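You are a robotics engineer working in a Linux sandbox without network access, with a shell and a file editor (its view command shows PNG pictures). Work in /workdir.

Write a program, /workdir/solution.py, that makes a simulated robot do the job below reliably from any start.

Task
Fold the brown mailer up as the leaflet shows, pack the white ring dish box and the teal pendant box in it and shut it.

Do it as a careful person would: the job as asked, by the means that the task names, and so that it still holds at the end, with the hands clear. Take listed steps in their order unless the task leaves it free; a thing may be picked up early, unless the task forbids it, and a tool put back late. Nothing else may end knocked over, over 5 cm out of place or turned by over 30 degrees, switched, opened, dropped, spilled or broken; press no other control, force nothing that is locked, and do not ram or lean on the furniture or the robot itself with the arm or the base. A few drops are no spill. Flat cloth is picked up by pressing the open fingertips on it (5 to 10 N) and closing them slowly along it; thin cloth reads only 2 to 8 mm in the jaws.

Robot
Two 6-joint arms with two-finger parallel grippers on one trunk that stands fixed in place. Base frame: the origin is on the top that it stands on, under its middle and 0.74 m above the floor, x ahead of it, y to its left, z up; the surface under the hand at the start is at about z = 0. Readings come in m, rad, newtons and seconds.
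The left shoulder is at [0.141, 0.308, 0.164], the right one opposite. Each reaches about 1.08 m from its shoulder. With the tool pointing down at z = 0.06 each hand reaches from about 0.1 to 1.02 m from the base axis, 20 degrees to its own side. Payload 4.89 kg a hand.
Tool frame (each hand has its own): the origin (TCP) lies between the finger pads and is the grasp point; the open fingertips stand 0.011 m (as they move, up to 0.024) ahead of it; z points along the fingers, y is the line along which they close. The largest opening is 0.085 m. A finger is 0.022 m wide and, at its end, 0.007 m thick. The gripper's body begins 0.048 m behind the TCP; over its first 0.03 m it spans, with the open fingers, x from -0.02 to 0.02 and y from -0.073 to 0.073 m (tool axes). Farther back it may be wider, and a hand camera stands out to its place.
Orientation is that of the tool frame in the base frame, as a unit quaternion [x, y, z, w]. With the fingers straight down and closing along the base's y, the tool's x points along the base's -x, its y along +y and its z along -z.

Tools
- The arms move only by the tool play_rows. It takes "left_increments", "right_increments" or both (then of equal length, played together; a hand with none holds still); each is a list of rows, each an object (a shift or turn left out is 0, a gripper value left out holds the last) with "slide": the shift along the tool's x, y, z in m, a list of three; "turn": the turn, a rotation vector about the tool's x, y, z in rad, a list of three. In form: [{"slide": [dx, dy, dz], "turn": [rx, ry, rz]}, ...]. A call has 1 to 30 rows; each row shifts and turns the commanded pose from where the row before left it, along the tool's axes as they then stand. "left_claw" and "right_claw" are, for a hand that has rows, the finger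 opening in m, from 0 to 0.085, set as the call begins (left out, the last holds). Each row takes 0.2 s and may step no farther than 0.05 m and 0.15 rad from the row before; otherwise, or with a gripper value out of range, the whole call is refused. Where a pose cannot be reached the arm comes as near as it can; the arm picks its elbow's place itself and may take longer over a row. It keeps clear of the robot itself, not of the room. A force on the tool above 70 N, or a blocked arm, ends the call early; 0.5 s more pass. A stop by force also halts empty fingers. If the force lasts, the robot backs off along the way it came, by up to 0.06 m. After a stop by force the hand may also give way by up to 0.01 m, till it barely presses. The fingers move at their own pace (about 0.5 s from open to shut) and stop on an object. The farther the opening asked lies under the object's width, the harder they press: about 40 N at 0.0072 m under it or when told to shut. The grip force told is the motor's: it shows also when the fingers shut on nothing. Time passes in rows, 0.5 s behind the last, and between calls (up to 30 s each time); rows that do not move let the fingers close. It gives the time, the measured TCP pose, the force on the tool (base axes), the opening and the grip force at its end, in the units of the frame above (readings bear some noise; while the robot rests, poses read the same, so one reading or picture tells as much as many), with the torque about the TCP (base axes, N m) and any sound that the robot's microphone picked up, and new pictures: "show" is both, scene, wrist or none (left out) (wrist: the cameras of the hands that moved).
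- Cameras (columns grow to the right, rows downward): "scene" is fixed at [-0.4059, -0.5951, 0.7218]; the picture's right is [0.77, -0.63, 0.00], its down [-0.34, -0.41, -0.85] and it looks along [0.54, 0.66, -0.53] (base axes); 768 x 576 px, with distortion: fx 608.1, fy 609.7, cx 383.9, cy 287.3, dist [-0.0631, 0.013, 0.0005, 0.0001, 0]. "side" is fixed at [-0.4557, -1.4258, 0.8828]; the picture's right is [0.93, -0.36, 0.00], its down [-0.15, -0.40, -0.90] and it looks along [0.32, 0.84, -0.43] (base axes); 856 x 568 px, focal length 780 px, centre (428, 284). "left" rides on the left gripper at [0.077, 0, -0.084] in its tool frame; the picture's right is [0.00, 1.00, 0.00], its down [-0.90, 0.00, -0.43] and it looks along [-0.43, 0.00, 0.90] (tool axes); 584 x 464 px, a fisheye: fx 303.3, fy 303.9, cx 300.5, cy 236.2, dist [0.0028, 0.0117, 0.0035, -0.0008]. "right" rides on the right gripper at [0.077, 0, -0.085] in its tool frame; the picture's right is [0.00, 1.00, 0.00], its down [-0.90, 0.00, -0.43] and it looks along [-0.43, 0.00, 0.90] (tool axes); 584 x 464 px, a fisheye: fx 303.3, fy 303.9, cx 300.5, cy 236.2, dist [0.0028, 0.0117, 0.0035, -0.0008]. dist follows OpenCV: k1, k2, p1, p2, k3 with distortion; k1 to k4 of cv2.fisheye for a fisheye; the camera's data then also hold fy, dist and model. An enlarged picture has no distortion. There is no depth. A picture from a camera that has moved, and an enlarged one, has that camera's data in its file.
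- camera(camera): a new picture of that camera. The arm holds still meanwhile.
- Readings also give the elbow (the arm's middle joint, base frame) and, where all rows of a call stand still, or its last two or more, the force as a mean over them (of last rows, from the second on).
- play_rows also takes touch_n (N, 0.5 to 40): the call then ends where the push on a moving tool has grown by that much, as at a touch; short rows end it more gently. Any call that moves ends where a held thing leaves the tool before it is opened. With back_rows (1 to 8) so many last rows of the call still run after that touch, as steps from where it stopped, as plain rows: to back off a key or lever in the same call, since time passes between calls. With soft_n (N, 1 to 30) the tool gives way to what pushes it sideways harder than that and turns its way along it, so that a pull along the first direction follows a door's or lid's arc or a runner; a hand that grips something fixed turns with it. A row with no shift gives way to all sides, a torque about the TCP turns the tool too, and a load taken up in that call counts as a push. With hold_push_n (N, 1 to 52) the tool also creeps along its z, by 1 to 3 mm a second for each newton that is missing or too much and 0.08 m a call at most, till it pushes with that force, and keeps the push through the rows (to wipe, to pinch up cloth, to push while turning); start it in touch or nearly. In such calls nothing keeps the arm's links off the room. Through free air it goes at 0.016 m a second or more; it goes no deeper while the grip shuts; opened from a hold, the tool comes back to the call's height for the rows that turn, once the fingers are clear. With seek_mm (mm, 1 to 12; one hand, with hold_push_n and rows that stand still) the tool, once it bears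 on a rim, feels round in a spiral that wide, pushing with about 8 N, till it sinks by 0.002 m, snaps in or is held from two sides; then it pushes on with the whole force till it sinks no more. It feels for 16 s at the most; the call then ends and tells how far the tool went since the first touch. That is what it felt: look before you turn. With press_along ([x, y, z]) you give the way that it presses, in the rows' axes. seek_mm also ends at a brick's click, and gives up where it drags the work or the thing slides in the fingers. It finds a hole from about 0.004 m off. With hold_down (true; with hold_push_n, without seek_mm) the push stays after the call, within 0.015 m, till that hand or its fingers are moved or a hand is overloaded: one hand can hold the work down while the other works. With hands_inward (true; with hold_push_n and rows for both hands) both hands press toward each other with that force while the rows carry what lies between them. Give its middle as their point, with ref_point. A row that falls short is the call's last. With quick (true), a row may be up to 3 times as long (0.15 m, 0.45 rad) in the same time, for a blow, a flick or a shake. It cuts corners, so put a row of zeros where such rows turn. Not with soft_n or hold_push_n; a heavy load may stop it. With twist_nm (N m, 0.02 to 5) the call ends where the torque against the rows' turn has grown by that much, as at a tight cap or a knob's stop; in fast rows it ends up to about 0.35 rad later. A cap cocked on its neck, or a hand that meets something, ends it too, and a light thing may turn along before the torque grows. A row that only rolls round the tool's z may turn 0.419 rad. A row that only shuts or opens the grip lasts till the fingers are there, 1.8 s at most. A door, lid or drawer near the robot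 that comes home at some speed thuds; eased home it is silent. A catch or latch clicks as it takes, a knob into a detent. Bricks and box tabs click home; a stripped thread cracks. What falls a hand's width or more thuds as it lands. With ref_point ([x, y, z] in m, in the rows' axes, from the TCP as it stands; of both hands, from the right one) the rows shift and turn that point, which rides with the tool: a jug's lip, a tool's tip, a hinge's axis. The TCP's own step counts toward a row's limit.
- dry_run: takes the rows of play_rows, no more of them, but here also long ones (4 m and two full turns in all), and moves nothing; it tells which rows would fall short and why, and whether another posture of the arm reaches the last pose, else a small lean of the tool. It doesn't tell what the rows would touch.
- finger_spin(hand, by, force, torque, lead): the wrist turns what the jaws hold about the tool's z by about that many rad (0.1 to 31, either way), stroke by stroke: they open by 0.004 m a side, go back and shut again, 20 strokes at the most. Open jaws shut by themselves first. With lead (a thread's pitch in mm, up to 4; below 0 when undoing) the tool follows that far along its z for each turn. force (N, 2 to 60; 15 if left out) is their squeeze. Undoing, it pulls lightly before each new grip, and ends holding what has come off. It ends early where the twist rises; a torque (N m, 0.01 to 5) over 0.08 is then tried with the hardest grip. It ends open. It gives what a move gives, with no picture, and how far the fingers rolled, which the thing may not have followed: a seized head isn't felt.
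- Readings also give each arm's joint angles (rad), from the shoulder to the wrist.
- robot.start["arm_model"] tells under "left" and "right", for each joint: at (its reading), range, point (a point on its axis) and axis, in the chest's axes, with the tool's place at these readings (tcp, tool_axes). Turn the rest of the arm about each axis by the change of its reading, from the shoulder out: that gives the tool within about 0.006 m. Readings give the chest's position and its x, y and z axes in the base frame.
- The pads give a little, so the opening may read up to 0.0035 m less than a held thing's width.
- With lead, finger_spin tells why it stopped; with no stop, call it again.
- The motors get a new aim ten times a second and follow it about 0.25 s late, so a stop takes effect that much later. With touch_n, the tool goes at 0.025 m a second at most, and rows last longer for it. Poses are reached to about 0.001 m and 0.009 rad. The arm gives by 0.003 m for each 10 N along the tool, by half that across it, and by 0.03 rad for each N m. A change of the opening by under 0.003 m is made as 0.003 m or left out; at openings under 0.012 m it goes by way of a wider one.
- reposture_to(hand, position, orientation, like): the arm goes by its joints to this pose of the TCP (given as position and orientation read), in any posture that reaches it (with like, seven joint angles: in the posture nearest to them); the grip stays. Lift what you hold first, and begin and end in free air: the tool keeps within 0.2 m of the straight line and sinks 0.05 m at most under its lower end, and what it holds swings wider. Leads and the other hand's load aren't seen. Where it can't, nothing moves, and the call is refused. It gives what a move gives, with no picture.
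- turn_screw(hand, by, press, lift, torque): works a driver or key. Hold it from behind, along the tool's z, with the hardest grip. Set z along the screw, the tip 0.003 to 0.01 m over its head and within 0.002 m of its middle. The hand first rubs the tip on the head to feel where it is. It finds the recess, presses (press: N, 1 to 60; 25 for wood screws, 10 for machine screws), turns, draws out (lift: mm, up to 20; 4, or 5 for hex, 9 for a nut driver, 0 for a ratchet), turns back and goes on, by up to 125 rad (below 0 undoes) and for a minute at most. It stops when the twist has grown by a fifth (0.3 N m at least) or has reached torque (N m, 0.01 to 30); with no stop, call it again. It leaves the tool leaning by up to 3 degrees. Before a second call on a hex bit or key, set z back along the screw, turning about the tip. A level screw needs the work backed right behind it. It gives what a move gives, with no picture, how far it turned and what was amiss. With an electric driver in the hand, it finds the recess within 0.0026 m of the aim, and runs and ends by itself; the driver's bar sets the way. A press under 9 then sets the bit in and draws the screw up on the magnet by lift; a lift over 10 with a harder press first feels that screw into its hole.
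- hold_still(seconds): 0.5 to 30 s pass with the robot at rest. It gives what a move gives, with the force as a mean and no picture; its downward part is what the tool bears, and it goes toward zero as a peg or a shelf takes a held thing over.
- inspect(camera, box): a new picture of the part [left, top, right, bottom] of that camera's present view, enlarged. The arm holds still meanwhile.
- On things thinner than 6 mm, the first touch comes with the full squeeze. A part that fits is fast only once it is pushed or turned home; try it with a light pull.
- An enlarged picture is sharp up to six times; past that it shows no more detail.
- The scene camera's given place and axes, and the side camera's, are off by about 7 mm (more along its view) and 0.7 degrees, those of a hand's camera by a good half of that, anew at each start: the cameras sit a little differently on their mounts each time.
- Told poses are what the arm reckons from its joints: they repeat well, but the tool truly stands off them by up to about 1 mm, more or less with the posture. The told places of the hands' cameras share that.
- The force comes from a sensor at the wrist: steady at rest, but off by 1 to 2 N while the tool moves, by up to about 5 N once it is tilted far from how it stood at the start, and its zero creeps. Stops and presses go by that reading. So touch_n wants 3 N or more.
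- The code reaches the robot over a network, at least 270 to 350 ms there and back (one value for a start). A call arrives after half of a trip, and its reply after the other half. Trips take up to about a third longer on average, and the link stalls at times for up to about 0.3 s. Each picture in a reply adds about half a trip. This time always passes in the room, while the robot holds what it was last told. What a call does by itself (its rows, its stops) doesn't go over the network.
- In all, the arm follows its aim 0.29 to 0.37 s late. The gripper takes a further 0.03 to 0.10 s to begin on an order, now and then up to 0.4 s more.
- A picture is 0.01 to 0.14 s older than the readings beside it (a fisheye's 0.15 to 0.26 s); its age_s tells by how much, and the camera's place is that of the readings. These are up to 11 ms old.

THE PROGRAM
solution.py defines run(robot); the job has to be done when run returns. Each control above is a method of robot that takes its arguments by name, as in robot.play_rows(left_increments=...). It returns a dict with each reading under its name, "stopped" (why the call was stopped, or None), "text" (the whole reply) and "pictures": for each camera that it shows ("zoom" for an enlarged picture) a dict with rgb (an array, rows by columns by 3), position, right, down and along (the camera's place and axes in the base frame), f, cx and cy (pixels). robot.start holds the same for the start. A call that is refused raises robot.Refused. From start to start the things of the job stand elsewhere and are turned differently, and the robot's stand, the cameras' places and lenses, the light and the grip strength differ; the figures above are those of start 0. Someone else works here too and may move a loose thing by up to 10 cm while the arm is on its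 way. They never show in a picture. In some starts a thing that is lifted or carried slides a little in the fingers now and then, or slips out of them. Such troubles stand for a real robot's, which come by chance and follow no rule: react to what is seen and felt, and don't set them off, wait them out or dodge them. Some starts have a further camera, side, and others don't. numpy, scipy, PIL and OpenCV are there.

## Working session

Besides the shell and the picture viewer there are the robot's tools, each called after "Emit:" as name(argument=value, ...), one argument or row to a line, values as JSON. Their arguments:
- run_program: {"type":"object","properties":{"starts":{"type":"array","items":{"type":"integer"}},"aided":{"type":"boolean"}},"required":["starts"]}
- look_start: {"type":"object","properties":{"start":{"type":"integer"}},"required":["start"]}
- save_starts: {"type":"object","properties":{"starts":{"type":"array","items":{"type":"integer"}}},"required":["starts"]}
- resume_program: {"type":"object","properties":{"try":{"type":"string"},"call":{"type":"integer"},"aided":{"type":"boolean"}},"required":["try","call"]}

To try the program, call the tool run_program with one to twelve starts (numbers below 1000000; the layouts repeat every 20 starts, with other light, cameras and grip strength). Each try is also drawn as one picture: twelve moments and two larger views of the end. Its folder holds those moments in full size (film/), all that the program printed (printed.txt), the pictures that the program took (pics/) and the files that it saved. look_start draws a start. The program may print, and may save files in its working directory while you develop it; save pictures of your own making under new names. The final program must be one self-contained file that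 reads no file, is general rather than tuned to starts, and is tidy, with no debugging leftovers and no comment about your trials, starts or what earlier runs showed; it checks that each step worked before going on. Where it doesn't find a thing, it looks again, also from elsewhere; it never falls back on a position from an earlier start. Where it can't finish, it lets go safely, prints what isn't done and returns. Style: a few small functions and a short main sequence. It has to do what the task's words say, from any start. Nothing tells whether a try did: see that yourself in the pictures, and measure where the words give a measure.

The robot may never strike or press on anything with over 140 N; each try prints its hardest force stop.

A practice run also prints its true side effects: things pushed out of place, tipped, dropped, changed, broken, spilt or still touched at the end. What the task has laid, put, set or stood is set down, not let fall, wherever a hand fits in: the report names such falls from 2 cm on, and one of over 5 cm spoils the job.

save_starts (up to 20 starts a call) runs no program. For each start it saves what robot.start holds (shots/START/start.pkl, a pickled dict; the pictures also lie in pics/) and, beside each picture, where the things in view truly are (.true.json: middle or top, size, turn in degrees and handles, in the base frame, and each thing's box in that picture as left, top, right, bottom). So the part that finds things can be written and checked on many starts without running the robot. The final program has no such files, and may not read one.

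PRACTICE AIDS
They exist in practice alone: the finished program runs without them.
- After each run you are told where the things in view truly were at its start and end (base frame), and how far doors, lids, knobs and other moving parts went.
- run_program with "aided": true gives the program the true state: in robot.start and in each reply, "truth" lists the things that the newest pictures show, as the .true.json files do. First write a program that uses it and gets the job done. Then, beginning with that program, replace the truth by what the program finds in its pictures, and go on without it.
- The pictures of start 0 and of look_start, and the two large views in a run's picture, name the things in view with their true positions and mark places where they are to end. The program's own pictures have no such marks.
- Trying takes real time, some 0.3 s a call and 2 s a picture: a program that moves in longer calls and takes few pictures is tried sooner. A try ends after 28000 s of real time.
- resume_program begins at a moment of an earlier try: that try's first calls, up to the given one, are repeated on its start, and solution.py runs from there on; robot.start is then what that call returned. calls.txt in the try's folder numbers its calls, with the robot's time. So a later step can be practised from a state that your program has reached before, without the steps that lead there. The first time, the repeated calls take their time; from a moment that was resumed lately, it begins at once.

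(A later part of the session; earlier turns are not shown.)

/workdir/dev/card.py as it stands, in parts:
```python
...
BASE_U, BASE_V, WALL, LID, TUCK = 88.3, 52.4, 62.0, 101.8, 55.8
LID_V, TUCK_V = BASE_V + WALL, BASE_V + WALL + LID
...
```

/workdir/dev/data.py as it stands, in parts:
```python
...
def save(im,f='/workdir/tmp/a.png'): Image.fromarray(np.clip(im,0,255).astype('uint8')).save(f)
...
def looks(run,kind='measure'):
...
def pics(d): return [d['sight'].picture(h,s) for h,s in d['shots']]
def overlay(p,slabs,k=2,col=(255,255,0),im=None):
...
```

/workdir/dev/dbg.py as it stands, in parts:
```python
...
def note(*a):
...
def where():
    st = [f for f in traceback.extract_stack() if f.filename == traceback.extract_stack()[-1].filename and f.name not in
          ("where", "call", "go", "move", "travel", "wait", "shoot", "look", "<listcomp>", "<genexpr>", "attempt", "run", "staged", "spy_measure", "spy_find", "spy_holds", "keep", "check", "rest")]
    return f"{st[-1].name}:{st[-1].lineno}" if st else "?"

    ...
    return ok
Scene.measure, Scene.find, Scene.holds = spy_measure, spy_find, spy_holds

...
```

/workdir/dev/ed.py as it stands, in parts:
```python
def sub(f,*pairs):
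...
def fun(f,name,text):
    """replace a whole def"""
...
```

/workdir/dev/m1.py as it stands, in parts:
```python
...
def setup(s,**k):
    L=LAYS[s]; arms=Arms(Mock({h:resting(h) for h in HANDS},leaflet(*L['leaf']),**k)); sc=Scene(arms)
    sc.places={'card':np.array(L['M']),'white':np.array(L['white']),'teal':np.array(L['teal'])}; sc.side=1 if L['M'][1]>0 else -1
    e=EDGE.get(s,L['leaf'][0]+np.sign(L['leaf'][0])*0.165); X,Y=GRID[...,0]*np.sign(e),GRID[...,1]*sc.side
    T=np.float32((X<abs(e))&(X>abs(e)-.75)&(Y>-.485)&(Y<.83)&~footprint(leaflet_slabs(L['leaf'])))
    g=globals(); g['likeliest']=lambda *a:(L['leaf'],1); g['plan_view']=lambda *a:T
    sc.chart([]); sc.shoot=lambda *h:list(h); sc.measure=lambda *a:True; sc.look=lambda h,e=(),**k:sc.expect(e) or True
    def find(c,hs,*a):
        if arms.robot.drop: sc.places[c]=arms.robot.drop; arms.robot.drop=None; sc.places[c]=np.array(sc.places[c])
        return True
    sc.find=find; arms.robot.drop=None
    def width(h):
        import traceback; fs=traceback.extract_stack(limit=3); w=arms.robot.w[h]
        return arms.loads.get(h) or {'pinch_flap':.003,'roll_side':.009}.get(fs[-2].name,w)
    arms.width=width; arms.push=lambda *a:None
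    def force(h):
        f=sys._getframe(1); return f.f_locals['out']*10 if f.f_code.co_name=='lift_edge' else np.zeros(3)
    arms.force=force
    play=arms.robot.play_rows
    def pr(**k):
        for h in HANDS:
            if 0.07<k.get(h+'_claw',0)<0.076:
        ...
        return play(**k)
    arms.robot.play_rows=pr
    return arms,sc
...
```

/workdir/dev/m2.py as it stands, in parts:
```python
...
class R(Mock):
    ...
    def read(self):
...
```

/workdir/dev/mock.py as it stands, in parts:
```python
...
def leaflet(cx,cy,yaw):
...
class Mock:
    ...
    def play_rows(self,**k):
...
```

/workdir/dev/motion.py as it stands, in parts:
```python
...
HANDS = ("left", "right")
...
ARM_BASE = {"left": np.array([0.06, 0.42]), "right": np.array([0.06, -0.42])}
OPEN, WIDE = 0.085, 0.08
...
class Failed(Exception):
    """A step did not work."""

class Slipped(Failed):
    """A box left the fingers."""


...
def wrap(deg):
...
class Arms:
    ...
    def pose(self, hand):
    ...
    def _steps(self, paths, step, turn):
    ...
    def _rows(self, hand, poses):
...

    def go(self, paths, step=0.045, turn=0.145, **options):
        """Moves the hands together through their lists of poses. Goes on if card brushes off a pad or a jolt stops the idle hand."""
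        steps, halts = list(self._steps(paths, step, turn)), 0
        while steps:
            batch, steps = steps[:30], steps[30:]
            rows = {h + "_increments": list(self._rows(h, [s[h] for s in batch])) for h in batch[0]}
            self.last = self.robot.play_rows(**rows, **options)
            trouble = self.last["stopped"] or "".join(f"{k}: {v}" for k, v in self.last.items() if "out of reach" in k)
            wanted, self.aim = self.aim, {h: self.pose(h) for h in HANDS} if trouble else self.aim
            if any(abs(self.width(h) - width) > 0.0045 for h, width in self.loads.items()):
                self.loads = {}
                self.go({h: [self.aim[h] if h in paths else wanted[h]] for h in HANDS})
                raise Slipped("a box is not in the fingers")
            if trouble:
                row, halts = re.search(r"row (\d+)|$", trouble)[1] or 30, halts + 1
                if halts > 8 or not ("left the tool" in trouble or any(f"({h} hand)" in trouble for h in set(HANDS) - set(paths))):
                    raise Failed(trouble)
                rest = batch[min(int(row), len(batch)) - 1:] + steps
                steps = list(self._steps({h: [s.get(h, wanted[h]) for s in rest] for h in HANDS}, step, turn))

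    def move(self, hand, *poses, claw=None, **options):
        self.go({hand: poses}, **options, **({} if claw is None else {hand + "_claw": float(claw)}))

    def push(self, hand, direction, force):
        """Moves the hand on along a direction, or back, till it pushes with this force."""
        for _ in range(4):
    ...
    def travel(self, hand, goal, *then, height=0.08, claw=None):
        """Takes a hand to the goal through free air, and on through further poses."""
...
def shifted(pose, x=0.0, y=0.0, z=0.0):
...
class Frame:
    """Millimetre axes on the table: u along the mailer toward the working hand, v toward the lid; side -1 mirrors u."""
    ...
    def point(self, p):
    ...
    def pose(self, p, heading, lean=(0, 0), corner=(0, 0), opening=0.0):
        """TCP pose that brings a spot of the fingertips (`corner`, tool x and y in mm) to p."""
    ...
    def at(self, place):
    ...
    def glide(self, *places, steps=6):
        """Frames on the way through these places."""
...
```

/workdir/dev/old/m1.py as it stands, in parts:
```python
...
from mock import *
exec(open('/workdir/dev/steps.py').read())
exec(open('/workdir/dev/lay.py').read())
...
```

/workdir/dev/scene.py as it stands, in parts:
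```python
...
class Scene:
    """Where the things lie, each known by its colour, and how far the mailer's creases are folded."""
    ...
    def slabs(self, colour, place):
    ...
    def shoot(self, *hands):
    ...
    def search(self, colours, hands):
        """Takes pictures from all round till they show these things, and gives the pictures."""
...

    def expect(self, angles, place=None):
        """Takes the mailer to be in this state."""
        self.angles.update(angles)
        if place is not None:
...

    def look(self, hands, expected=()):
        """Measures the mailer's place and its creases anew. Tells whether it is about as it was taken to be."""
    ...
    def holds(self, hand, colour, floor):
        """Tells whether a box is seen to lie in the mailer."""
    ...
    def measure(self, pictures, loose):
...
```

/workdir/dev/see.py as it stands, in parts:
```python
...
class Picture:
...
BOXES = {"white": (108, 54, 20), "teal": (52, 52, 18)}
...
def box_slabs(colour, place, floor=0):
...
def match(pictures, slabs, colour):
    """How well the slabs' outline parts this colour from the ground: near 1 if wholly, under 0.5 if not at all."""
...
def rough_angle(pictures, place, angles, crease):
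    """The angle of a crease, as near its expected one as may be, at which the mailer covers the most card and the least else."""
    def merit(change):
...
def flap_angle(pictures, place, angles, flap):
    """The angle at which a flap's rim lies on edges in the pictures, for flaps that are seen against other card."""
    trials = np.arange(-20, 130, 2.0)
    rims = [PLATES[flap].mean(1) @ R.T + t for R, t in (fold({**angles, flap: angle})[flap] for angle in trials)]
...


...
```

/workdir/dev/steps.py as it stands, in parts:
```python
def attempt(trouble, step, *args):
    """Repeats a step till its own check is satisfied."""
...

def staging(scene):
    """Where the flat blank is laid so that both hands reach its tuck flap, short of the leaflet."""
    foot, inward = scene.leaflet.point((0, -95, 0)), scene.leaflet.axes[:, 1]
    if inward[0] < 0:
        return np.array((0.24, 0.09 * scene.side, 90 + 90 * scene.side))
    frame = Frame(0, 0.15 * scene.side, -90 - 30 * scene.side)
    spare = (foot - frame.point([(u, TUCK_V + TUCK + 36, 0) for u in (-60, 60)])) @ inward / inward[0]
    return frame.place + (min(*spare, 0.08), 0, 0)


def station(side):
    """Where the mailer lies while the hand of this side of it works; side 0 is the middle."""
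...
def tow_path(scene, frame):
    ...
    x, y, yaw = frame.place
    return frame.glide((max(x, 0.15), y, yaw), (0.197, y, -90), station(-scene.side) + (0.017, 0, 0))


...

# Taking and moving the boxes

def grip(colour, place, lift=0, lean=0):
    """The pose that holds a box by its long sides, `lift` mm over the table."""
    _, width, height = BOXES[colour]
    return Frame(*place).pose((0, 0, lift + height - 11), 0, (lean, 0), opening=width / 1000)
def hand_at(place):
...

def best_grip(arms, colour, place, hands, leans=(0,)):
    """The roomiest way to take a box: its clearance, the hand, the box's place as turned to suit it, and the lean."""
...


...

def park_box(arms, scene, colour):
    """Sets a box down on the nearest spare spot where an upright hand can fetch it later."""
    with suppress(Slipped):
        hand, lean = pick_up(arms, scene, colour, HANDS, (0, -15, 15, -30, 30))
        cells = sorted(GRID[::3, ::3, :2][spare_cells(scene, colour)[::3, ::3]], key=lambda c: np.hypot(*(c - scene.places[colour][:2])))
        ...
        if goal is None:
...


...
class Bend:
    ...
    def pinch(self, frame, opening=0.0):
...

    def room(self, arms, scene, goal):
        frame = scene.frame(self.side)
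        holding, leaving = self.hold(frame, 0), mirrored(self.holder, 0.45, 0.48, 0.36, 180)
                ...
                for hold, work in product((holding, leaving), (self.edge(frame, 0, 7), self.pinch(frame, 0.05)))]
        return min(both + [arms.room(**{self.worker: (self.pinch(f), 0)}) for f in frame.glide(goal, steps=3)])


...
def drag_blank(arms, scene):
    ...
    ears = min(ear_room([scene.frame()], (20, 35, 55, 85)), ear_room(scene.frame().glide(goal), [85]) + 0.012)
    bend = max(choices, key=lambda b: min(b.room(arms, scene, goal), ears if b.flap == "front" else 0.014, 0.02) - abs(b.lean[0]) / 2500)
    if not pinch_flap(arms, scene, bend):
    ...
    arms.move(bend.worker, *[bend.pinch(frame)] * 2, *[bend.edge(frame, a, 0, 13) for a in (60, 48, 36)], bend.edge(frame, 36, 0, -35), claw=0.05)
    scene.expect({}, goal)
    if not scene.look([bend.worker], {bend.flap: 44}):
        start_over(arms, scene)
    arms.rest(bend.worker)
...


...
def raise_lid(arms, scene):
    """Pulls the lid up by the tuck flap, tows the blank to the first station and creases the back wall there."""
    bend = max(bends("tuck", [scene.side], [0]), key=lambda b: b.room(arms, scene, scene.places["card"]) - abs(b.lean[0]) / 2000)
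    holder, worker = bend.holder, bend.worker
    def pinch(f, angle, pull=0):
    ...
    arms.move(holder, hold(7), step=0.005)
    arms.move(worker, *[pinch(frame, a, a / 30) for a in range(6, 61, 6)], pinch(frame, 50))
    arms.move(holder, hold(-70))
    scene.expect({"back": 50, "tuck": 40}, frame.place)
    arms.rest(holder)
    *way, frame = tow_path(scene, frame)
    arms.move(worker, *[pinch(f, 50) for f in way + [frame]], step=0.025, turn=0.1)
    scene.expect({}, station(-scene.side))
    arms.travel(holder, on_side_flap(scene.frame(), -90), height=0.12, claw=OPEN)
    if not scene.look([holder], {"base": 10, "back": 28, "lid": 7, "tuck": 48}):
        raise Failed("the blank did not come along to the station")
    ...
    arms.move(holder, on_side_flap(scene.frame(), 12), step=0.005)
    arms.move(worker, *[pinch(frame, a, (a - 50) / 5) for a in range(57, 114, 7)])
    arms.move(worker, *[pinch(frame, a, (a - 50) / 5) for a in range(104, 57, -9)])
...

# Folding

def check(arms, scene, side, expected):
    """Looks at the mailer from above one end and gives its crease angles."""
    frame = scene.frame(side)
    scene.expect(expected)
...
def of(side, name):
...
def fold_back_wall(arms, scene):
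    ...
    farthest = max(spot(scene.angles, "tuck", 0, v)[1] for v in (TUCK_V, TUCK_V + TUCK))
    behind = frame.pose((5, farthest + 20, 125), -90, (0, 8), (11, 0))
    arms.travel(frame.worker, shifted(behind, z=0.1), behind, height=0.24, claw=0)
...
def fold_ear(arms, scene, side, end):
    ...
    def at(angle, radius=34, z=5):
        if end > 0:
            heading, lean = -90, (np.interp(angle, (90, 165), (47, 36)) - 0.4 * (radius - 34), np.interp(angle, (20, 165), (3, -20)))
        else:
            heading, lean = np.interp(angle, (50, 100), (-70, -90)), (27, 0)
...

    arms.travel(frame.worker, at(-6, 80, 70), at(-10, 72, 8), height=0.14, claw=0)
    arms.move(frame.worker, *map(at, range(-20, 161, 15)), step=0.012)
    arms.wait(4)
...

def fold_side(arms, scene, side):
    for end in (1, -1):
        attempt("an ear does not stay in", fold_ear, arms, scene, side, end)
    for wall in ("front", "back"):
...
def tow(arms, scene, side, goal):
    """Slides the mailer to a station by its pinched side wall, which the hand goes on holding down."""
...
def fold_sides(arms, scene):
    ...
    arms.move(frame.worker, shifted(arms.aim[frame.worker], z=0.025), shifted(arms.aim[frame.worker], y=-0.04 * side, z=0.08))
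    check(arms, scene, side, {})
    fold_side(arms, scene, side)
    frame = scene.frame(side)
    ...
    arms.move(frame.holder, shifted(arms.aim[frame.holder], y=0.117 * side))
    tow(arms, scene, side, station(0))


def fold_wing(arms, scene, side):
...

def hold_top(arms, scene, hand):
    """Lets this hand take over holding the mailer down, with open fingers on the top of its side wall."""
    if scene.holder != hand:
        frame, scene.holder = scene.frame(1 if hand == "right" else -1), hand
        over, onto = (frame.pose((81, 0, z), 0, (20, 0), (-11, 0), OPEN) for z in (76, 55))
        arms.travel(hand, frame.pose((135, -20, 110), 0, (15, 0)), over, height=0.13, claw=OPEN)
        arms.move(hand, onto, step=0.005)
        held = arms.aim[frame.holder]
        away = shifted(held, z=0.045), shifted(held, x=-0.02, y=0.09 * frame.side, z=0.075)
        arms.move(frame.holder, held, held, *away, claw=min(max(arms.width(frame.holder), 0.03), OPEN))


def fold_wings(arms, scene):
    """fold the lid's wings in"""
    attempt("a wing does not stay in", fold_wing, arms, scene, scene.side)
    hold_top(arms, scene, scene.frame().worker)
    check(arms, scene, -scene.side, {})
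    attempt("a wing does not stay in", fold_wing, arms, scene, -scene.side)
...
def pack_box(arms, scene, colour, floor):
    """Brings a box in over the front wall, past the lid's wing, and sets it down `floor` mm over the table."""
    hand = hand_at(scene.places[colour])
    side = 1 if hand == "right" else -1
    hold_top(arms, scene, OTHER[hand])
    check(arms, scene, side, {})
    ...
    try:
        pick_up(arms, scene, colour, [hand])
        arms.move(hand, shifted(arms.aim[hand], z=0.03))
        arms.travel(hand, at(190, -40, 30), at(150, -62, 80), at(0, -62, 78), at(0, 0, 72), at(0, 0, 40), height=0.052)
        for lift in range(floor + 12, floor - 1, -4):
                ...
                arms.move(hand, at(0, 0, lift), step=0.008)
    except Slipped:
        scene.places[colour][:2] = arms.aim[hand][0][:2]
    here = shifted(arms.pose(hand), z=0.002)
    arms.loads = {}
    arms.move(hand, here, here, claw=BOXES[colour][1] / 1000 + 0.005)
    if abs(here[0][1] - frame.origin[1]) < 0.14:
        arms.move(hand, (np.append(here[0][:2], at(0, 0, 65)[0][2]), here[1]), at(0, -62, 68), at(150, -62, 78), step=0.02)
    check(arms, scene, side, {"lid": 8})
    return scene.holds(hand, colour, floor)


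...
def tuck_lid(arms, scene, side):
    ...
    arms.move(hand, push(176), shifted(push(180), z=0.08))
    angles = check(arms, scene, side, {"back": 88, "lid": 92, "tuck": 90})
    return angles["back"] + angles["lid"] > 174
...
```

```bash
cd /workdir/dev && cat > q1.py <<'E'
from ed import *
fun('motion','go','''
    def go(self, paths, step=0.045, turn=0.145, **options):
        """Moves the hands together through their lists of poses.

        Goes on if card brushes off a pad, if a jolt stops the idle hand or if a pose is missed by only a little."""
        steps, halts = list(self._steps(paths, step, turn)), 0
        while steps:
            batch, steps = steps[:30], steps[30:]
            rows = {h + "_increments": list(self._rows(h, [s[h] for s in batch])) for h in batch[0]}
            self.last, wanted = self.robot.play_rows(**rows, **options), dict(self.aim)
            trouble = self.last["stopped"] or "".join(f"{k}: {v}" for k, v in self.last.items() if "out of reach" in k)
            self.aim.update({h: self.pose(h) for h in HANDS if self.last["stopped"] or f"{h} hand out of reach" in trouble})
            if any(abs(self.width(h) - width) > 0.0045 for h, width in self.loads.items()):
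                self.loads = {}
                self.go({h: [self.aim[h] if h in paths else wanted[h]] for h in HANDS})
                raise Slipped("a box is not in the fingers")
            if trouble:
                row, halts = int(re.search(r"row (\\d+)|$", trouble)[1] or 30), halts + 1
                nearly = float(re.search(r"short by ([\\d.]+) m|$", trouble)[1] or 1) < 0.015
                jolted = any(f"({h} hand)" in trouble for h in set(HANDS) - set(paths))
                if halts > 8 or not (nearly or jolted or "left the tool" in trouble):
                    raise Failed(trouble)
                rest = batch[min(row, len(batch)) - 1 + nearly:] + steps
                steps = list(self._steps({h: [s.get(h, wanted[h]) for s in rest] for h in HANDS}, step, turn))
''')
fun('steps','grip','''
def grip(colour, place, lift=0, lean=(0, 0)):
    """The pose that holds a box by its long sides, `lift` mm over the table."""
    _, width, height = BOXES[colour]
    return Frame(*place).pose((0, 0, lift + height - 11), 0, lean, opening=width / 1000)
''')
fun('steps','best_grip','''
def best_grip(arms, colour, place, hands, leans=LEANS[:1]):
    """The roomiest way to take a box: its clearance, the hand, the box's place as turned to suit it, and the lean."""
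    turned = [place + (0, 0, turn) for turn in range(0, 360, 180 if colour == "white" else 90)]
    ways = [(min(arms.room(**{hand: (grip(colour, p, lift, lean), OPEN)}) for lift in (0, 55)), hand, p, lean)
            for hand, p, lean in product(hands, turned, leans)]
    return max(ways, key=lambda w: min(w[0], 0.025) + w[0] / 100 - np.abs(w[3]) @ (1, 3) / 4000 + 0.012 * (w[1] == hand_at(place)))
''')
fun('steps','pick_up','''
def pick_up(arms, scene, colour, hands, leans=LEANS[:1]):
    """Takes a box once it is seen to lie right between the fingers. Gives the hand and its lean."""
    for _ in range(8):
        room, hand, place, lean = best_grip(arms, colour, scene.places[colour], hands, leans)
        if room < -0.005:
            break
        arms.rest(*set(hands) - {hand})
        hover, width = grip(colour, place, 55, lean), BOXES[colour][1] / 1000
        arms.travel(hand, hover, height=0.11, claw=OPEN)
        if not scene.find(colour, scene.shoot(hand)):
            scene.search([colour], [hand, *set(hands) - {hand}])
        elif np.hypot(*(scene.places[colour] - place)[:2]) < 0.01:
            place = np.append(scene.places[colour][:2], place[2] + wrap(4 * (scene.places[colour][2] - place[2])) / 4)
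            low = grip(colour, place, 0, lean)
            arms.move(hand, grip(colour, place, 25, lean), low)
            if match(scene.shoot(hand), box_slabs(colour, place), colour) > 0.7:
                arms.loads[hand] = width
                arms.move(hand, low, low, claw=width - 0.008)
                return hand, lean
            arms.move(hand, hover)
    raise Missed(f"the {colour} box cannot be reached")
''')
sub('motion','''class Slipped(Failed):
    """A box left the fingers."""''','''class Missed(Failed):
    """A box could not be taken, or left the fingers."""''','raise Slipped(','raise Missed(')
sub('steps','# Taking and moving the boxes\n','# Taking and moving the boxes\n\nLEANS = ((0, 0), (-15, 0), (15, 0), (-30, 0), (30, 0), (0, -11), (0, 11))\n\n',
'with suppress(Slipped):','with suppress(Missed):','HANDS, (0, -15, 15, -30, 30))','HANDS, LEANS)',
'''    arms.move(worker, *[pinch(frame, a, a / 30) for a in range(6, 61, 6)], pinch(frame, 50))''','''    arms.move(worker, *[pinch(frame, a, a / 30) for a in range(6, 67, 6)], pinch(frame, 57))''',
'{"back": 50, "tuck": 40}','{"back": 55, "tuck": 35}','[pinch(f, 50) for f in way + [frame]]','[pinch(f, 57) for f in way + [frame]]',
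'(0.197, y, -90), station(-scene.side) + (0.017, 0, 0))','(0.19, y, -90), station(-scene.side) + (0.019, 0, 0))',
'{"base": 10, "back": 28, "lid": 7, "tuck": 48}','{"base": 12, "back": 32, "lid": 7, "tuck": 42}','for a in range(57, 114, 7)','for a in range(64, 114, 7)',
'key=lambda b: b.room(arms, scene, scene.places["card"]) - abs(b.lean[0]) / 2000)','key=lambda b: b.merit(arms, scene, scene.places["card"]))',
'key=lambda b: min(b.room(arms, scene, goal), ears if b.flap == "front" else 0.014, 0.02) - abs(b.lean[0]) / 2500)','key=lambda b: b.merit(arms, scene, goal, min(ears, 0.02) if b.flap == "front" else 0.013))',
'''    def room(self, arms, scene, goal):
''','''    def merit(self, arms, scene, goal, enough=0.02):
        """The arms' clearance while they bend the flap and drag it to the goal. Past enough of it, an upright hand counts for more."""
''','''        return min(both + [arms.room(**{self.worker: (self.pinch(f), 0)}) for f in frame.glide(goal, steps=3)])
''','''        room = min(both + [arms.room(**{self.worker: (self.pinch(f), 0)}) for f in frame.glide(goal, steps=3)])
        return min(room, enough) + room / 50 - abs(self.lean[0]) / 2500
''','''    arms.travel(frame.worker, at(-6, 80, 70), at(-10, 72, 8), height=0.14, claw=0)
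    arms.move(frame.worker, *map(at, range(-20, 161, 15)), step=0.012)''','''    first = np.clip(scene.angles[name] - 12, -40, -12)
    arms.travel(frame.worker, at(first / 2, 70, 70), at(first, 68, 8), height=0.14, claw=0)
    arms.move(frame.worker, *map(at, np.linspace(first - 8, 160, 13)), step=0.012)''',
'''def fold_side(arms, scene, side):
''','''def fold_side(arms, scene, side):
    check(arms, scene, side, {of(side, "back ear"): -5, of(side, "front ear"): -5})
''','''    check(arms, scene, side, {})
    fold_side(arms, scene, side)''','''    fold_side(arms, scene, side)''','''    scene.expect({}, goal)
    check(arms, scene, -side, {})
''','''    scene.expect({}, goal)
''','''    attempt("a wing does not stay in", fold_wing, arms, scene, scene.side)
    hold_top(arms, scene, scene.frame().worker)
''','''    check(arms, scene, scene.side, {})
    attempt("a wing does not stay in", fold_wing, arms, scene, scene.side)
    hold_top(arms, scene, scene.frame().worker)
''')
sub('see','np.arange(-20, 130, 2.0)','np.arange(-36, 130, 2.0)')
fun('steps','hold_top','''
def hold_top(arms, scene, hand):
    """Lets this hand take a fresh hold of the mailer, with open fingers on the top of its side wall, and the other let go."""
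    frame = scene.frame(1 if hand == "right" else -1)
    over, onto = (frame.pose((81, 0, z), 0, (20, 0), (-11, 0), OPEN) for z in (76, 55))
    if scene.holder != hand:
        arms.travel(hand, frame.pose((135, -20, 110), 0, (15, 0)), over, height=0.13, claw=OPEN)
    arms.move(hand, over, onto, step=0.005)
    if scene.holder != hand:
        release(arms, scene)
    scene.holder = hand
''')
sub('steps','def hold_top(arms','''def release(arms, scene):
    """Takes the hand that holds the mailer off its side wall."""
    if scene.holder:
        hand, scene.holder = scene.holder, None
        held, outward = arms.aim[hand], np.sign(ARM_BASE[hand][1])
        away = shifted(held, z=0.045), shifted(held, x=-0.02, y=0.09 * outward, z=0.075)
        arms.move(hand, held, held, *away, claw=min(max(arms.width(hand), 0.03), OPEN))


def hold_top(arms''','''    tow(arms, scene, side, station(0))
''','''    tow(arms, scene, side, station(0))
    scene.holder = frame.worker
''','''    hand = hand_at(scene.places[colour])
    side = 1 if hand == "right" else -1
''','''    if not within_reach(arms, scene, colour):
        release(arms, scene)
        arms.rest(*HANDS)
        attempt(f"the {colour} box cannot be reached", park_box, arms, scene, colour)
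    hand = hand_at(scene.places[colour])
    side = 1 if hand == "right" else -1
''','''    try:
        pick_up(arms, scene, colour, [hand])
''','''    with suppress(Missed):
        pick_up(arms, scene, colour, [hand])
''','''    except Slipped:
        scene.places[colour][:2] = arms.aim[hand][0][:2]
    here = shifted(arms.pose(hand), z=0.002)
    arms.loads = {}
    arms.move(hand, here, here, claw=BOXES[colour][1] / 1000 + 0.005)
    if abs(here[0][1] - frame.origin[1]) < 0.14:
        arms.move(hand, (np.append(here[0][:2], at(0, 0, 65)[0][2]), here[1]), at(0, -62, 68), at(150, -62, 78), step=0.02)
    check(arms, scene, side, {"lid": 8})
    return scene.holds(hand, colour, floor)
''','''    here, arms.loads = shifted(arms.pose(hand), z=0.002), {}
    arms.move(hand, here, here, claw=BOXES[colour][1] / 1000 + 0.005)
    if np.hypot(*(here[0] - frame.origin)[:2]) < 0.15:
        arms.move(hand, (np.append(here[0][:2], at(0, 0, 65)[0][2]), here[1]), at(0, -62, 68), at(150, -62, 78), step=0.02)
    check(arms, scene, side, {"lid": 8})
    if scene.holds(hand, colour, floor):
        return True
    release(arms, scene)
    arms.rest(*HANDS)
    scene.search([colour], HANDS)
    return False
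''','''def park_box(''','''def within_reach(arms, scene, colour):
    """Tells whether the nearer hand can take a box upright, clear of the folded mailer and of the other box."""
    place, (other,) = scene.places[colour], set(BOXES) - {colour}
    apart = [np.hypot(*(place - scene.places[thing])[:2]) for thing in ("card", other)]
    return apart[0] > 0.16 and apart[1] > 0.1 and best_grip(arms, colour, place, [hand_at(place)])[0] > 0


def park_box(''','''    if scene.holds(hand, colour, floor):
''','''    if scene.holds(hand, colour, floor):
        scene.places[colour] = scene.places["card"]
''')
E
python3 q1.py; cat > q3.py <<'E'
from data import *
for run in ('044_start25','044_start30','044_start38','044_start39'):
    d=looks(run)[-1]; P=pics(d); T=d['T']; M=np.array(T['M'])[[0,1,3]]
    sc=Scene(type('A',(),{'obstacles':{}})); sc.sight=d['sight']; sc.places=dict(d['places']); sc.angles=dict(d['angles'])
    print(run,d['places']['card'],M,[rough_angle(P,sc.places['card'],sc.angles,n) for n in d['loose']],sc.measure(P,d['loose']),sc.places['card'],{n:round(sc.angles[n]) for n in d['loose']})
    if run[-2:]=='25': a=overlay(P[0],sc.slabs('card',sc.places['card']))
    if run[-2:]=='30': b=overlay(P[0],sc.slabs('card',sc.places['card']))
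save(np.hstack([a[150:850,:800],b[150:850,:800]]) if 0 else cv2.resize(np.hstack([a,b]),None,fx=.7,fy=.7,interpolation=cv2.INTER_AREA))
E
(OMP_NUM_THREADS=1 python3 -u m1.py 0 14 15 > /tmp/a.txt 2>&1 & OMP_NUM_THREADS=1 python3 q3.py; OMP_NUM_THREADS=1 python3 -u m1.py 7 12 > /tmp/b.txt 2>&1; wait); cat /tmp/a.txt /tmp/b.txt
```

```text
044_start25 [  0.223  -0.003 -86.945] [  0.223  -0.003 -87.   ] [93, 92, 90] True [  0.225  -0.003 -86.952] {'back': 91, 'lid': 82, 'tuck': 87}
044_start30 [  0.222   0.005 -92.273] [  0.223   0.004 -92.   ] [93, 92, 90] True [  0.223   0.005 -92.196] {'back': 92, 'lid': 81, 'tuck': 89}
044_start38 [  0.229  -0.007 -83.34 ] [  0.23   -0.007 -83.   ] [93, 92, 90] True [  0.23   -0.008 -82.995] {'back': 91, 'lid': 91, 'tuck': 90}
044_start39 [  0.227  -0.006 -84.332] [  0.227  -0.007 -84.   ] [93, 92, 90] True [  0.228  -0.007 -83.822] {'back': 92, 'lid': 90, 'tuck': 90}
0
Traceback (most recent call last):
  File "/workdir/dev/m1.py", line 47, in <module>
    for st in STEPS[1:n]: st(arms,sc)
                          ~~^^^^^^^^^
  File "steps", line 139, in clear_boxes
  File "steps", line 5, in attempt
    exec(open('/workdir/dev/old/lay.py').read().split('def layout')[0])
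               ^^^^^^^^^^^^^^^^^^^^^^^^^^^^^^^^^^
  File "steps", line 5, in <genexpr>
    exec(open('/workdir/dev/old/lay.py').read().split('def layout')[0])
                   ~~~~~~~~^~~
  File "steps", line 118, in park_box
  File "steps", line 81, in pick_up
  File "see", line 122, in match
AttributeError: 'str' object has no attribute 'cover'. Did you mean: 'lower'?
7
  t=11 park_box:118>pick_up:80 | l pole 1 follower/foot@2/2
Traceback (most recent call last):
  File "/workdir/dev/m1.py", line 47, in <module>
    for st in STEPS[1:n]: st(arms,sc)
                          ~~^^^^^^^^^
  File "steps", line 139, in clear_boxes
  File "steps", line 5, in attempt
    exec(open('/workdir/dev/old/lay.py').read().split('def layout')[0])
               ^^^^^^^^^^^^^^^^^^^^^^^^^^^^^^^^^^
  File "steps", line 5, in <genexpr>
    exec(open('/workdir/dev/old/lay.py').read().split('def layout')[0])
                   ~~~~~~~~^~~
  File "steps", line 118, in park_box
  File "steps", line 81, in pick_up
  File "see", line 122, in match
AttributeError: 'str' object has no attribute 'cover'. Did you mean: 'lower'?
```

View /workdir/tmp/a.png

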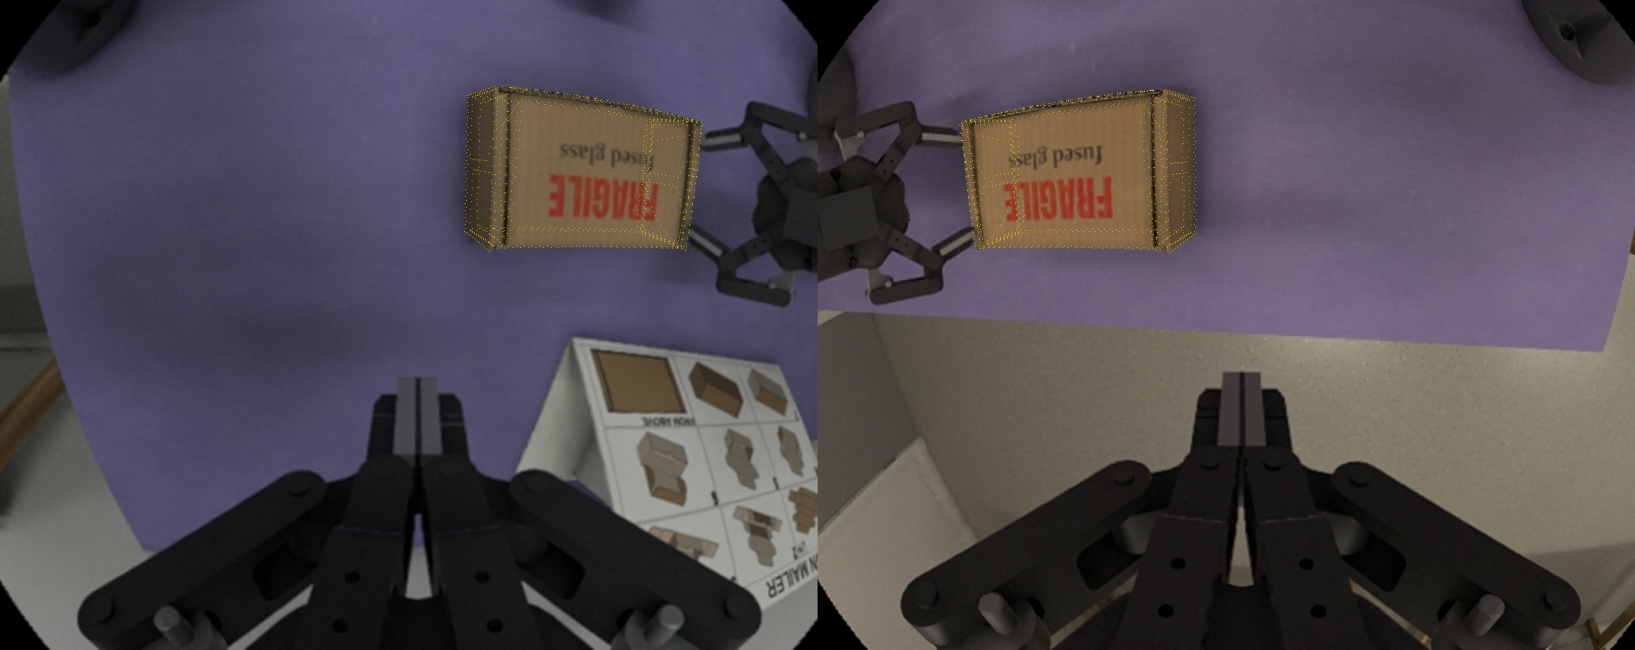

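```bash
cd /workdir/dev && cat > q1.py <<'E'
from ed import *
fun('steps','check','''
def check(arms, scene, side, expected, views=VIEWS):
    """Looks at the mailer over one end, if need be from a second place, and gives its crease angles."""
    frame = scene.frame(side)
    for view in views:
        scene.expect(expected)
        arms.travel(frame.worker, frame.pose(*view), height=0.13, claw=0)
        if scene.look([frame.worker], expected):
            return scene.angles
    raise Failed("the mailer does not look as it should")
''')
sub('steps','# Folding\n','# Folding\n\nVIEWS = (((165, 60, 215), -90, (10, 0)), ((150, 35, 175), 90, (10, 15)))\n\n',
'{"back": 88, "lid": 92, "tuck": 90})','{"back": 90, "lid": 91, "tuck": 88}, VIEWS[::-1])')
sub('m1',"g['plan_view']=lambda *a:T","g['plan_view']=lambda *a:T; g['match']=lambda *a:1; sc.holds=lambda *a:True")
sub('dbg','Scene.measure, Scene.find, Scene.holds =','''def match(pictures, slabs, colour, _match=match):
    m = _match(pictures, slabs, colour)
    if m < 0.85 or traceback.extract_stack()[-2].name == "pick_up": note("   match", colour, round(m, 2))
    return m
Scene.measure, Scene.find, Scene.holds =''','"go", "move",','"go", "move", "push",')
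E
python3 q1.py; (OMP_NUM_THREADS=1 python3 -u m1.py 0 14 15 > /tmp/a.txt 2>&1 &  OMP_NUM_THREADS=1 python3 -u m1.py 7 12 > /tmp/b.txt 2>&1; wait); cat /tmp/a.txt /tmp/b.txt
```

```text
0
   park right [  0.424  -0.268 -90.   ] [-0. -0.]
   park right [  0.34   -0.388 -90.   ] [-0. 15.]
  t=149 <genexpr>:5>raise_lid:289 | r leaf 8 coupler@22/24
  t=247 fold_ear:390>travel:145 | l leaf 0 pad@6/6
  t=251 <genexpr>:5>fold_ear:391 | l leaf 0 follower@3/16
  t=262 fold_ear:390>travel:145 | l elbow 8 @8/8
  t=340 fold_ear:390>travel:145 | r leaf 1 pad@6/6
  t=344 <genexpr>:5>fold_ear:391 | r leaf 0 follower@2/16
  t=355 fold_ear:390>travel:145 | r elbow 8 @8/8
   t 569 calls 195 cpu 84
14
   park left [-0.092 -0.184  0.   ] [15.  0.]
   park right [  0.364  -0.328 -90.   ] [-0. -0.]
  t=306 fold_ear:390>travel:145 | l elbow 8 @8/8
  t=399 fold_ear:390>travel:145 | r elbow 8 @8/8
   t 617 calls 206 cpu 81
15
  t=218 fold_ear:390>travel:145 | r elbow 8 @8/8
  t=311 fold_ear:390>travel:145 | l elbow 8 @8/8
   t 530 calls 173 cpu 35
7
  t=11 park_box:118>pick_up:80 | l pole 1 follower/foot@2/2
   park left [-0.032  0.152 90.   ] [-0. -0.]
   park left [-0.14   0.224 90.   ] [ -0. -15.]
  t=265 fold_ear:390>travel:145 | r elbow 8 @8/8
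  t=358 fold_ear:390>travel:145 | l elbow 8 @8/8
   t 574 calls 195 cpu 66
12
   park right [  0.424  -0.268 -90.   ] [ 0. -0.]
   park right [ -0.044  -0.16  -90.   ] [-0. 15.]
  t=170 fold_back_wall:348>travel:145 | r leaf 3 back@9/9
  t=260 fold_ear:390>travel:145 | l elbow 8 @8/8
  t=353 fold_ear:390>travel:145 | r elbow 8 @8/8
   t 566 calls 194 cpu 68
```

```bash
cd /workdir/dev && cat > q1.py <<'E'
from ed import *
sub('steps','np.interp(angle, (20, 165), (3, -20)))\n','np.interp(angle, (20, 165), (0, -20)))\n            z = max(z, np.interp(angle, (-17, -4), (32, 5)))\n',
'behind = frame.pose((5, farthest + 20, 125), -90, (0, 8), (11, 0))','behind = frame.pose((5, farthest + 14, 130), -90, (0, 2), (11, 0))',
'*map(at, np.linspace(first - 8, 160, 13))','*map(at, (first - 8, *range(-5, 161, 15)))')
E
python3 q1.py; cd ..; ./mk; cd dev; (OMP_NUM_THREADS=1 python3 -u m1.py 0 12 > /tmp/a.txt 2>&1 &  OMP_NUM_THREADS=1 python3 -u m2.py 5 > /tmp/b.txt 2>&1; wait); cat /tmp/a.txt; tail -5 /tmp/b.txt; cat m2.py
```

```text
0
   park right [  0.424  -0.268 -90.   ] [-0. -0.]
   park right [  0.34   -0.388 -90.   ] [-0. 15.]
  t=149 <genexpr>:5>raise_lid:289 | r leaf 8 coupler@22/24
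  t=246 fold_ear:391>travel:145 | l leaf 3 pad@5/5
  t=251 <genexpr>:5>fold_ear:392 | l leaf 1 back@6/18
  t=262 fold_ear:391>travel:145 | l elbow 8 @8/8
  t=339 fold_ear:391>travel:145 | r leaf 3 pad@5/5
  t=344 <genexpr>:5>fold_ear:392 | r leaf 5 pad@1/18
  t=355 fold_ear:391>travel:145 | r elbow 8 @8/8
   t 569 calls 195 cpu 57
12
   park right [  0.424  -0.268 -90.   ] [ 0. -0.]
   park right [ -0.044  -0.16  -90.   ] [-0. 15.]
  t=260 fold_ear:391>travel:145 | l elbow 8 @8/8
  t=353 fold_ear:391>travel:145 | r elbow 8 @8/8
   t 566 calls 194 cpu 44
Stopped: Failed('the blank could not be dragged into place'). Not done: bring_; fold_w; fold_s; fold_w; pack_b; shut_m.
t 523 pics 76 cpu 78
FAILED Failed('the blank could not be dragged into place') ['bring_blank:992']
#270 let_go:1311 t=521.3 L[0,0,0]w85.0 r[0,0,0]w85.0 
"""Smoke test of solution.py: survey pictures replayed, later pictures drawn from what the program believes."""
from data import *
import runpy, tempfile
s=int(sys.argv[1]); os.makedirs('/workdir/tmp/smoke',exist_ok=True); os.chdir('/workdir/tmp/smoke'); os.system('rm -f *')
G=runpy.run_path('/workdir/solution.py')
G['run'].__globals__['flap_angle']=lambda p,pl,a,n:a[n]
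real=[load(f) for f in sorted(glob.glob(f'/workdir/runs/041_start{s}/pics/0*t.png')) if '000_' not in f]
class R(Mock):
    k=0; held=None
    def read(self):
        import traceback
        r=Mock.read(self); names=[f.name for f in traceback.extract_stack()]
        for h in HANDS:
            if self.w[h]==0: r[h+'_grip_width']=.009 if 'roll_side' in names else .003
            if abs(self.w[h]-.045)<.0015: r[h+'_grip_width']=self.w[h]+.008; self.held=('white' if self.w[h]>.045 else 'teal',*self.P[h])
        return r
    def camera(self,camera):
        self.k+=1; r=self.read(); sc=self.scene
        if self.k<=len(real): r['pictures']={camera:real[self.k-1]}; return r
        if not hasattr(self,'box'): self.box={c:(sc.places[c],0) for c in BOXES}
        if self.held:
            c,p,Rm=self.held; q=p+Rm[:,2]*tip_ahead(.053); self.box[c]=((q[0],q[1],heading_and_lean(Rm)[0]),1000*q[2]-BOXES[c][2]+11); self.held=None
        p,Rm=self.P[camera]; shot={**real[0],'position':p+Rm@[.077,0,-.0845],'right':Rm[:,1],'down':Rm@[-.9026,0,-.4305],'along':Rm@[-.4305,0,.9026]}
        pic=sc.sight.picture(camera,shot); im=np.full(shot['rgb'].shape,(125,120,167),'uint8')
        im[pic.cover(sc.slabs('card',sc.places['card']))]=(170,135,95)
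        for c,col in (('white',(220,220,220)),('teal',(30,120,115))): im[pic.cover(box_slabs(c,*self.box[c]))]=col
        r['pictures']={camera:{**shot,'rgb':im}}; return r
t0=time.time(); m=R({h:resting(h) for h in HANDS},None,verbose=False); G['run'](m); print('t',round(m.t),'pics',m.k,'cpu',round(time.time()-t0))
os.system('grep -A1 "FAILED" notes.txt | cut -c1-300')
```

```bash
cd /workdir/dev && cat > q1.py <<'E'
from ed import *
import re
fun('steps','staging','''
def staging(scene):
    """Where the flat blank is laid so that both hands reach its end flaps, short of the leaflet."""
    if scene.leaflet.axes[0, 1] < 0:
        return np.array((0.24, 0.09 * scene.side, 90 + 90 * scene.side))
    frame = Frame(0, 0.15 * scene.side, -90 - 30 * scene.side)
    return frame.place + (min(scene.spare(frame.point([(u, TUCK_V + TUCK + 36, 0) for u in (-60, 60)])), 0.08), 0, 0)
''')
fun('steps','station','''
def station(scene, side):
    """Where the mailer lies while one of its ends is folded; side 0 is the middle."""
    return np.array((np.clip(scene.spare([(0.085, 0, 0)]), 0.2 if side else 0.21, 0.215), 0.117 * side, -90))
''')
s=open('steps.py').read(); s=re.sub(r'(?<!def )\bstation\(','station(scene, ',s); open('steps.py','w').write(s)
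sub('steps','(20, 165), (0, -20)','(20, 165), (-2, -20)')
sub('scene','''    def expect(self''','''    def spare(self, points):
        """How far ahead of these points the foot of the leaflet lies."""
        foot, inward = self.leaflet.point((0, -95, 0)), self.leaflet.axes[:, 1]
        return min((foot - points) @ inward / inward[0]) if inward[0] > 0 else 1.0

    def expect(self''')
sub('m2','''            if self.w[h]==0:''','''            f=sys._getframe()
            while f and f.f_code.co_name!='lift_edge': f=f.f_back
            if f: r[h+'_contact_force']=22*f.f_locals['out']
            elif 'push' in names: r[h+'_contact_force']=[0,0,45]
            if self.w[h]==0:''')
E
python3 q1.py; cd ..; ./mk; cd dev; (OMP_NUM_THREADS=1 python3 -u m1.py 0 10 > /tmp/a.txt 2>&1 &  OMP_NUM_THREADS=1 python3 -u m2.py 5 > /tmp/b.txt 2>&1; wait); cat /tmp/a.txt; tail -5 /tmp/b.txt
```

```text
0
   park right [  0.436  -0.244 -90.   ] [-0. -0.]
   park right [  0.34   -0.364 -90.   ] [-0. 15.]
  t=246 fold_ear:389>travel:145 | l leaf 7 pad@5/5
  t=251 <genexpr>:5>fold_ear:390 | l leaf 6 back@6/18
  t=262 fold_ear:389>travel:145 | l elbow 7 @8/8
  t=339 fold_ear:389>travel:145 | r leaf 7 pad@5/5
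  t=355 fold_ear:389>travel:145 | r elbow 7 @8/8
   t 569 calls 195 cpu 52
10
   park left [ -0.008   0.152 180.   ] [30. -0.]
   park left [-0.14   0.224 90.   ] [  0. -30.]
   t 574 calls 196 cpu 39
t 649 pics 57 cpu 61
```

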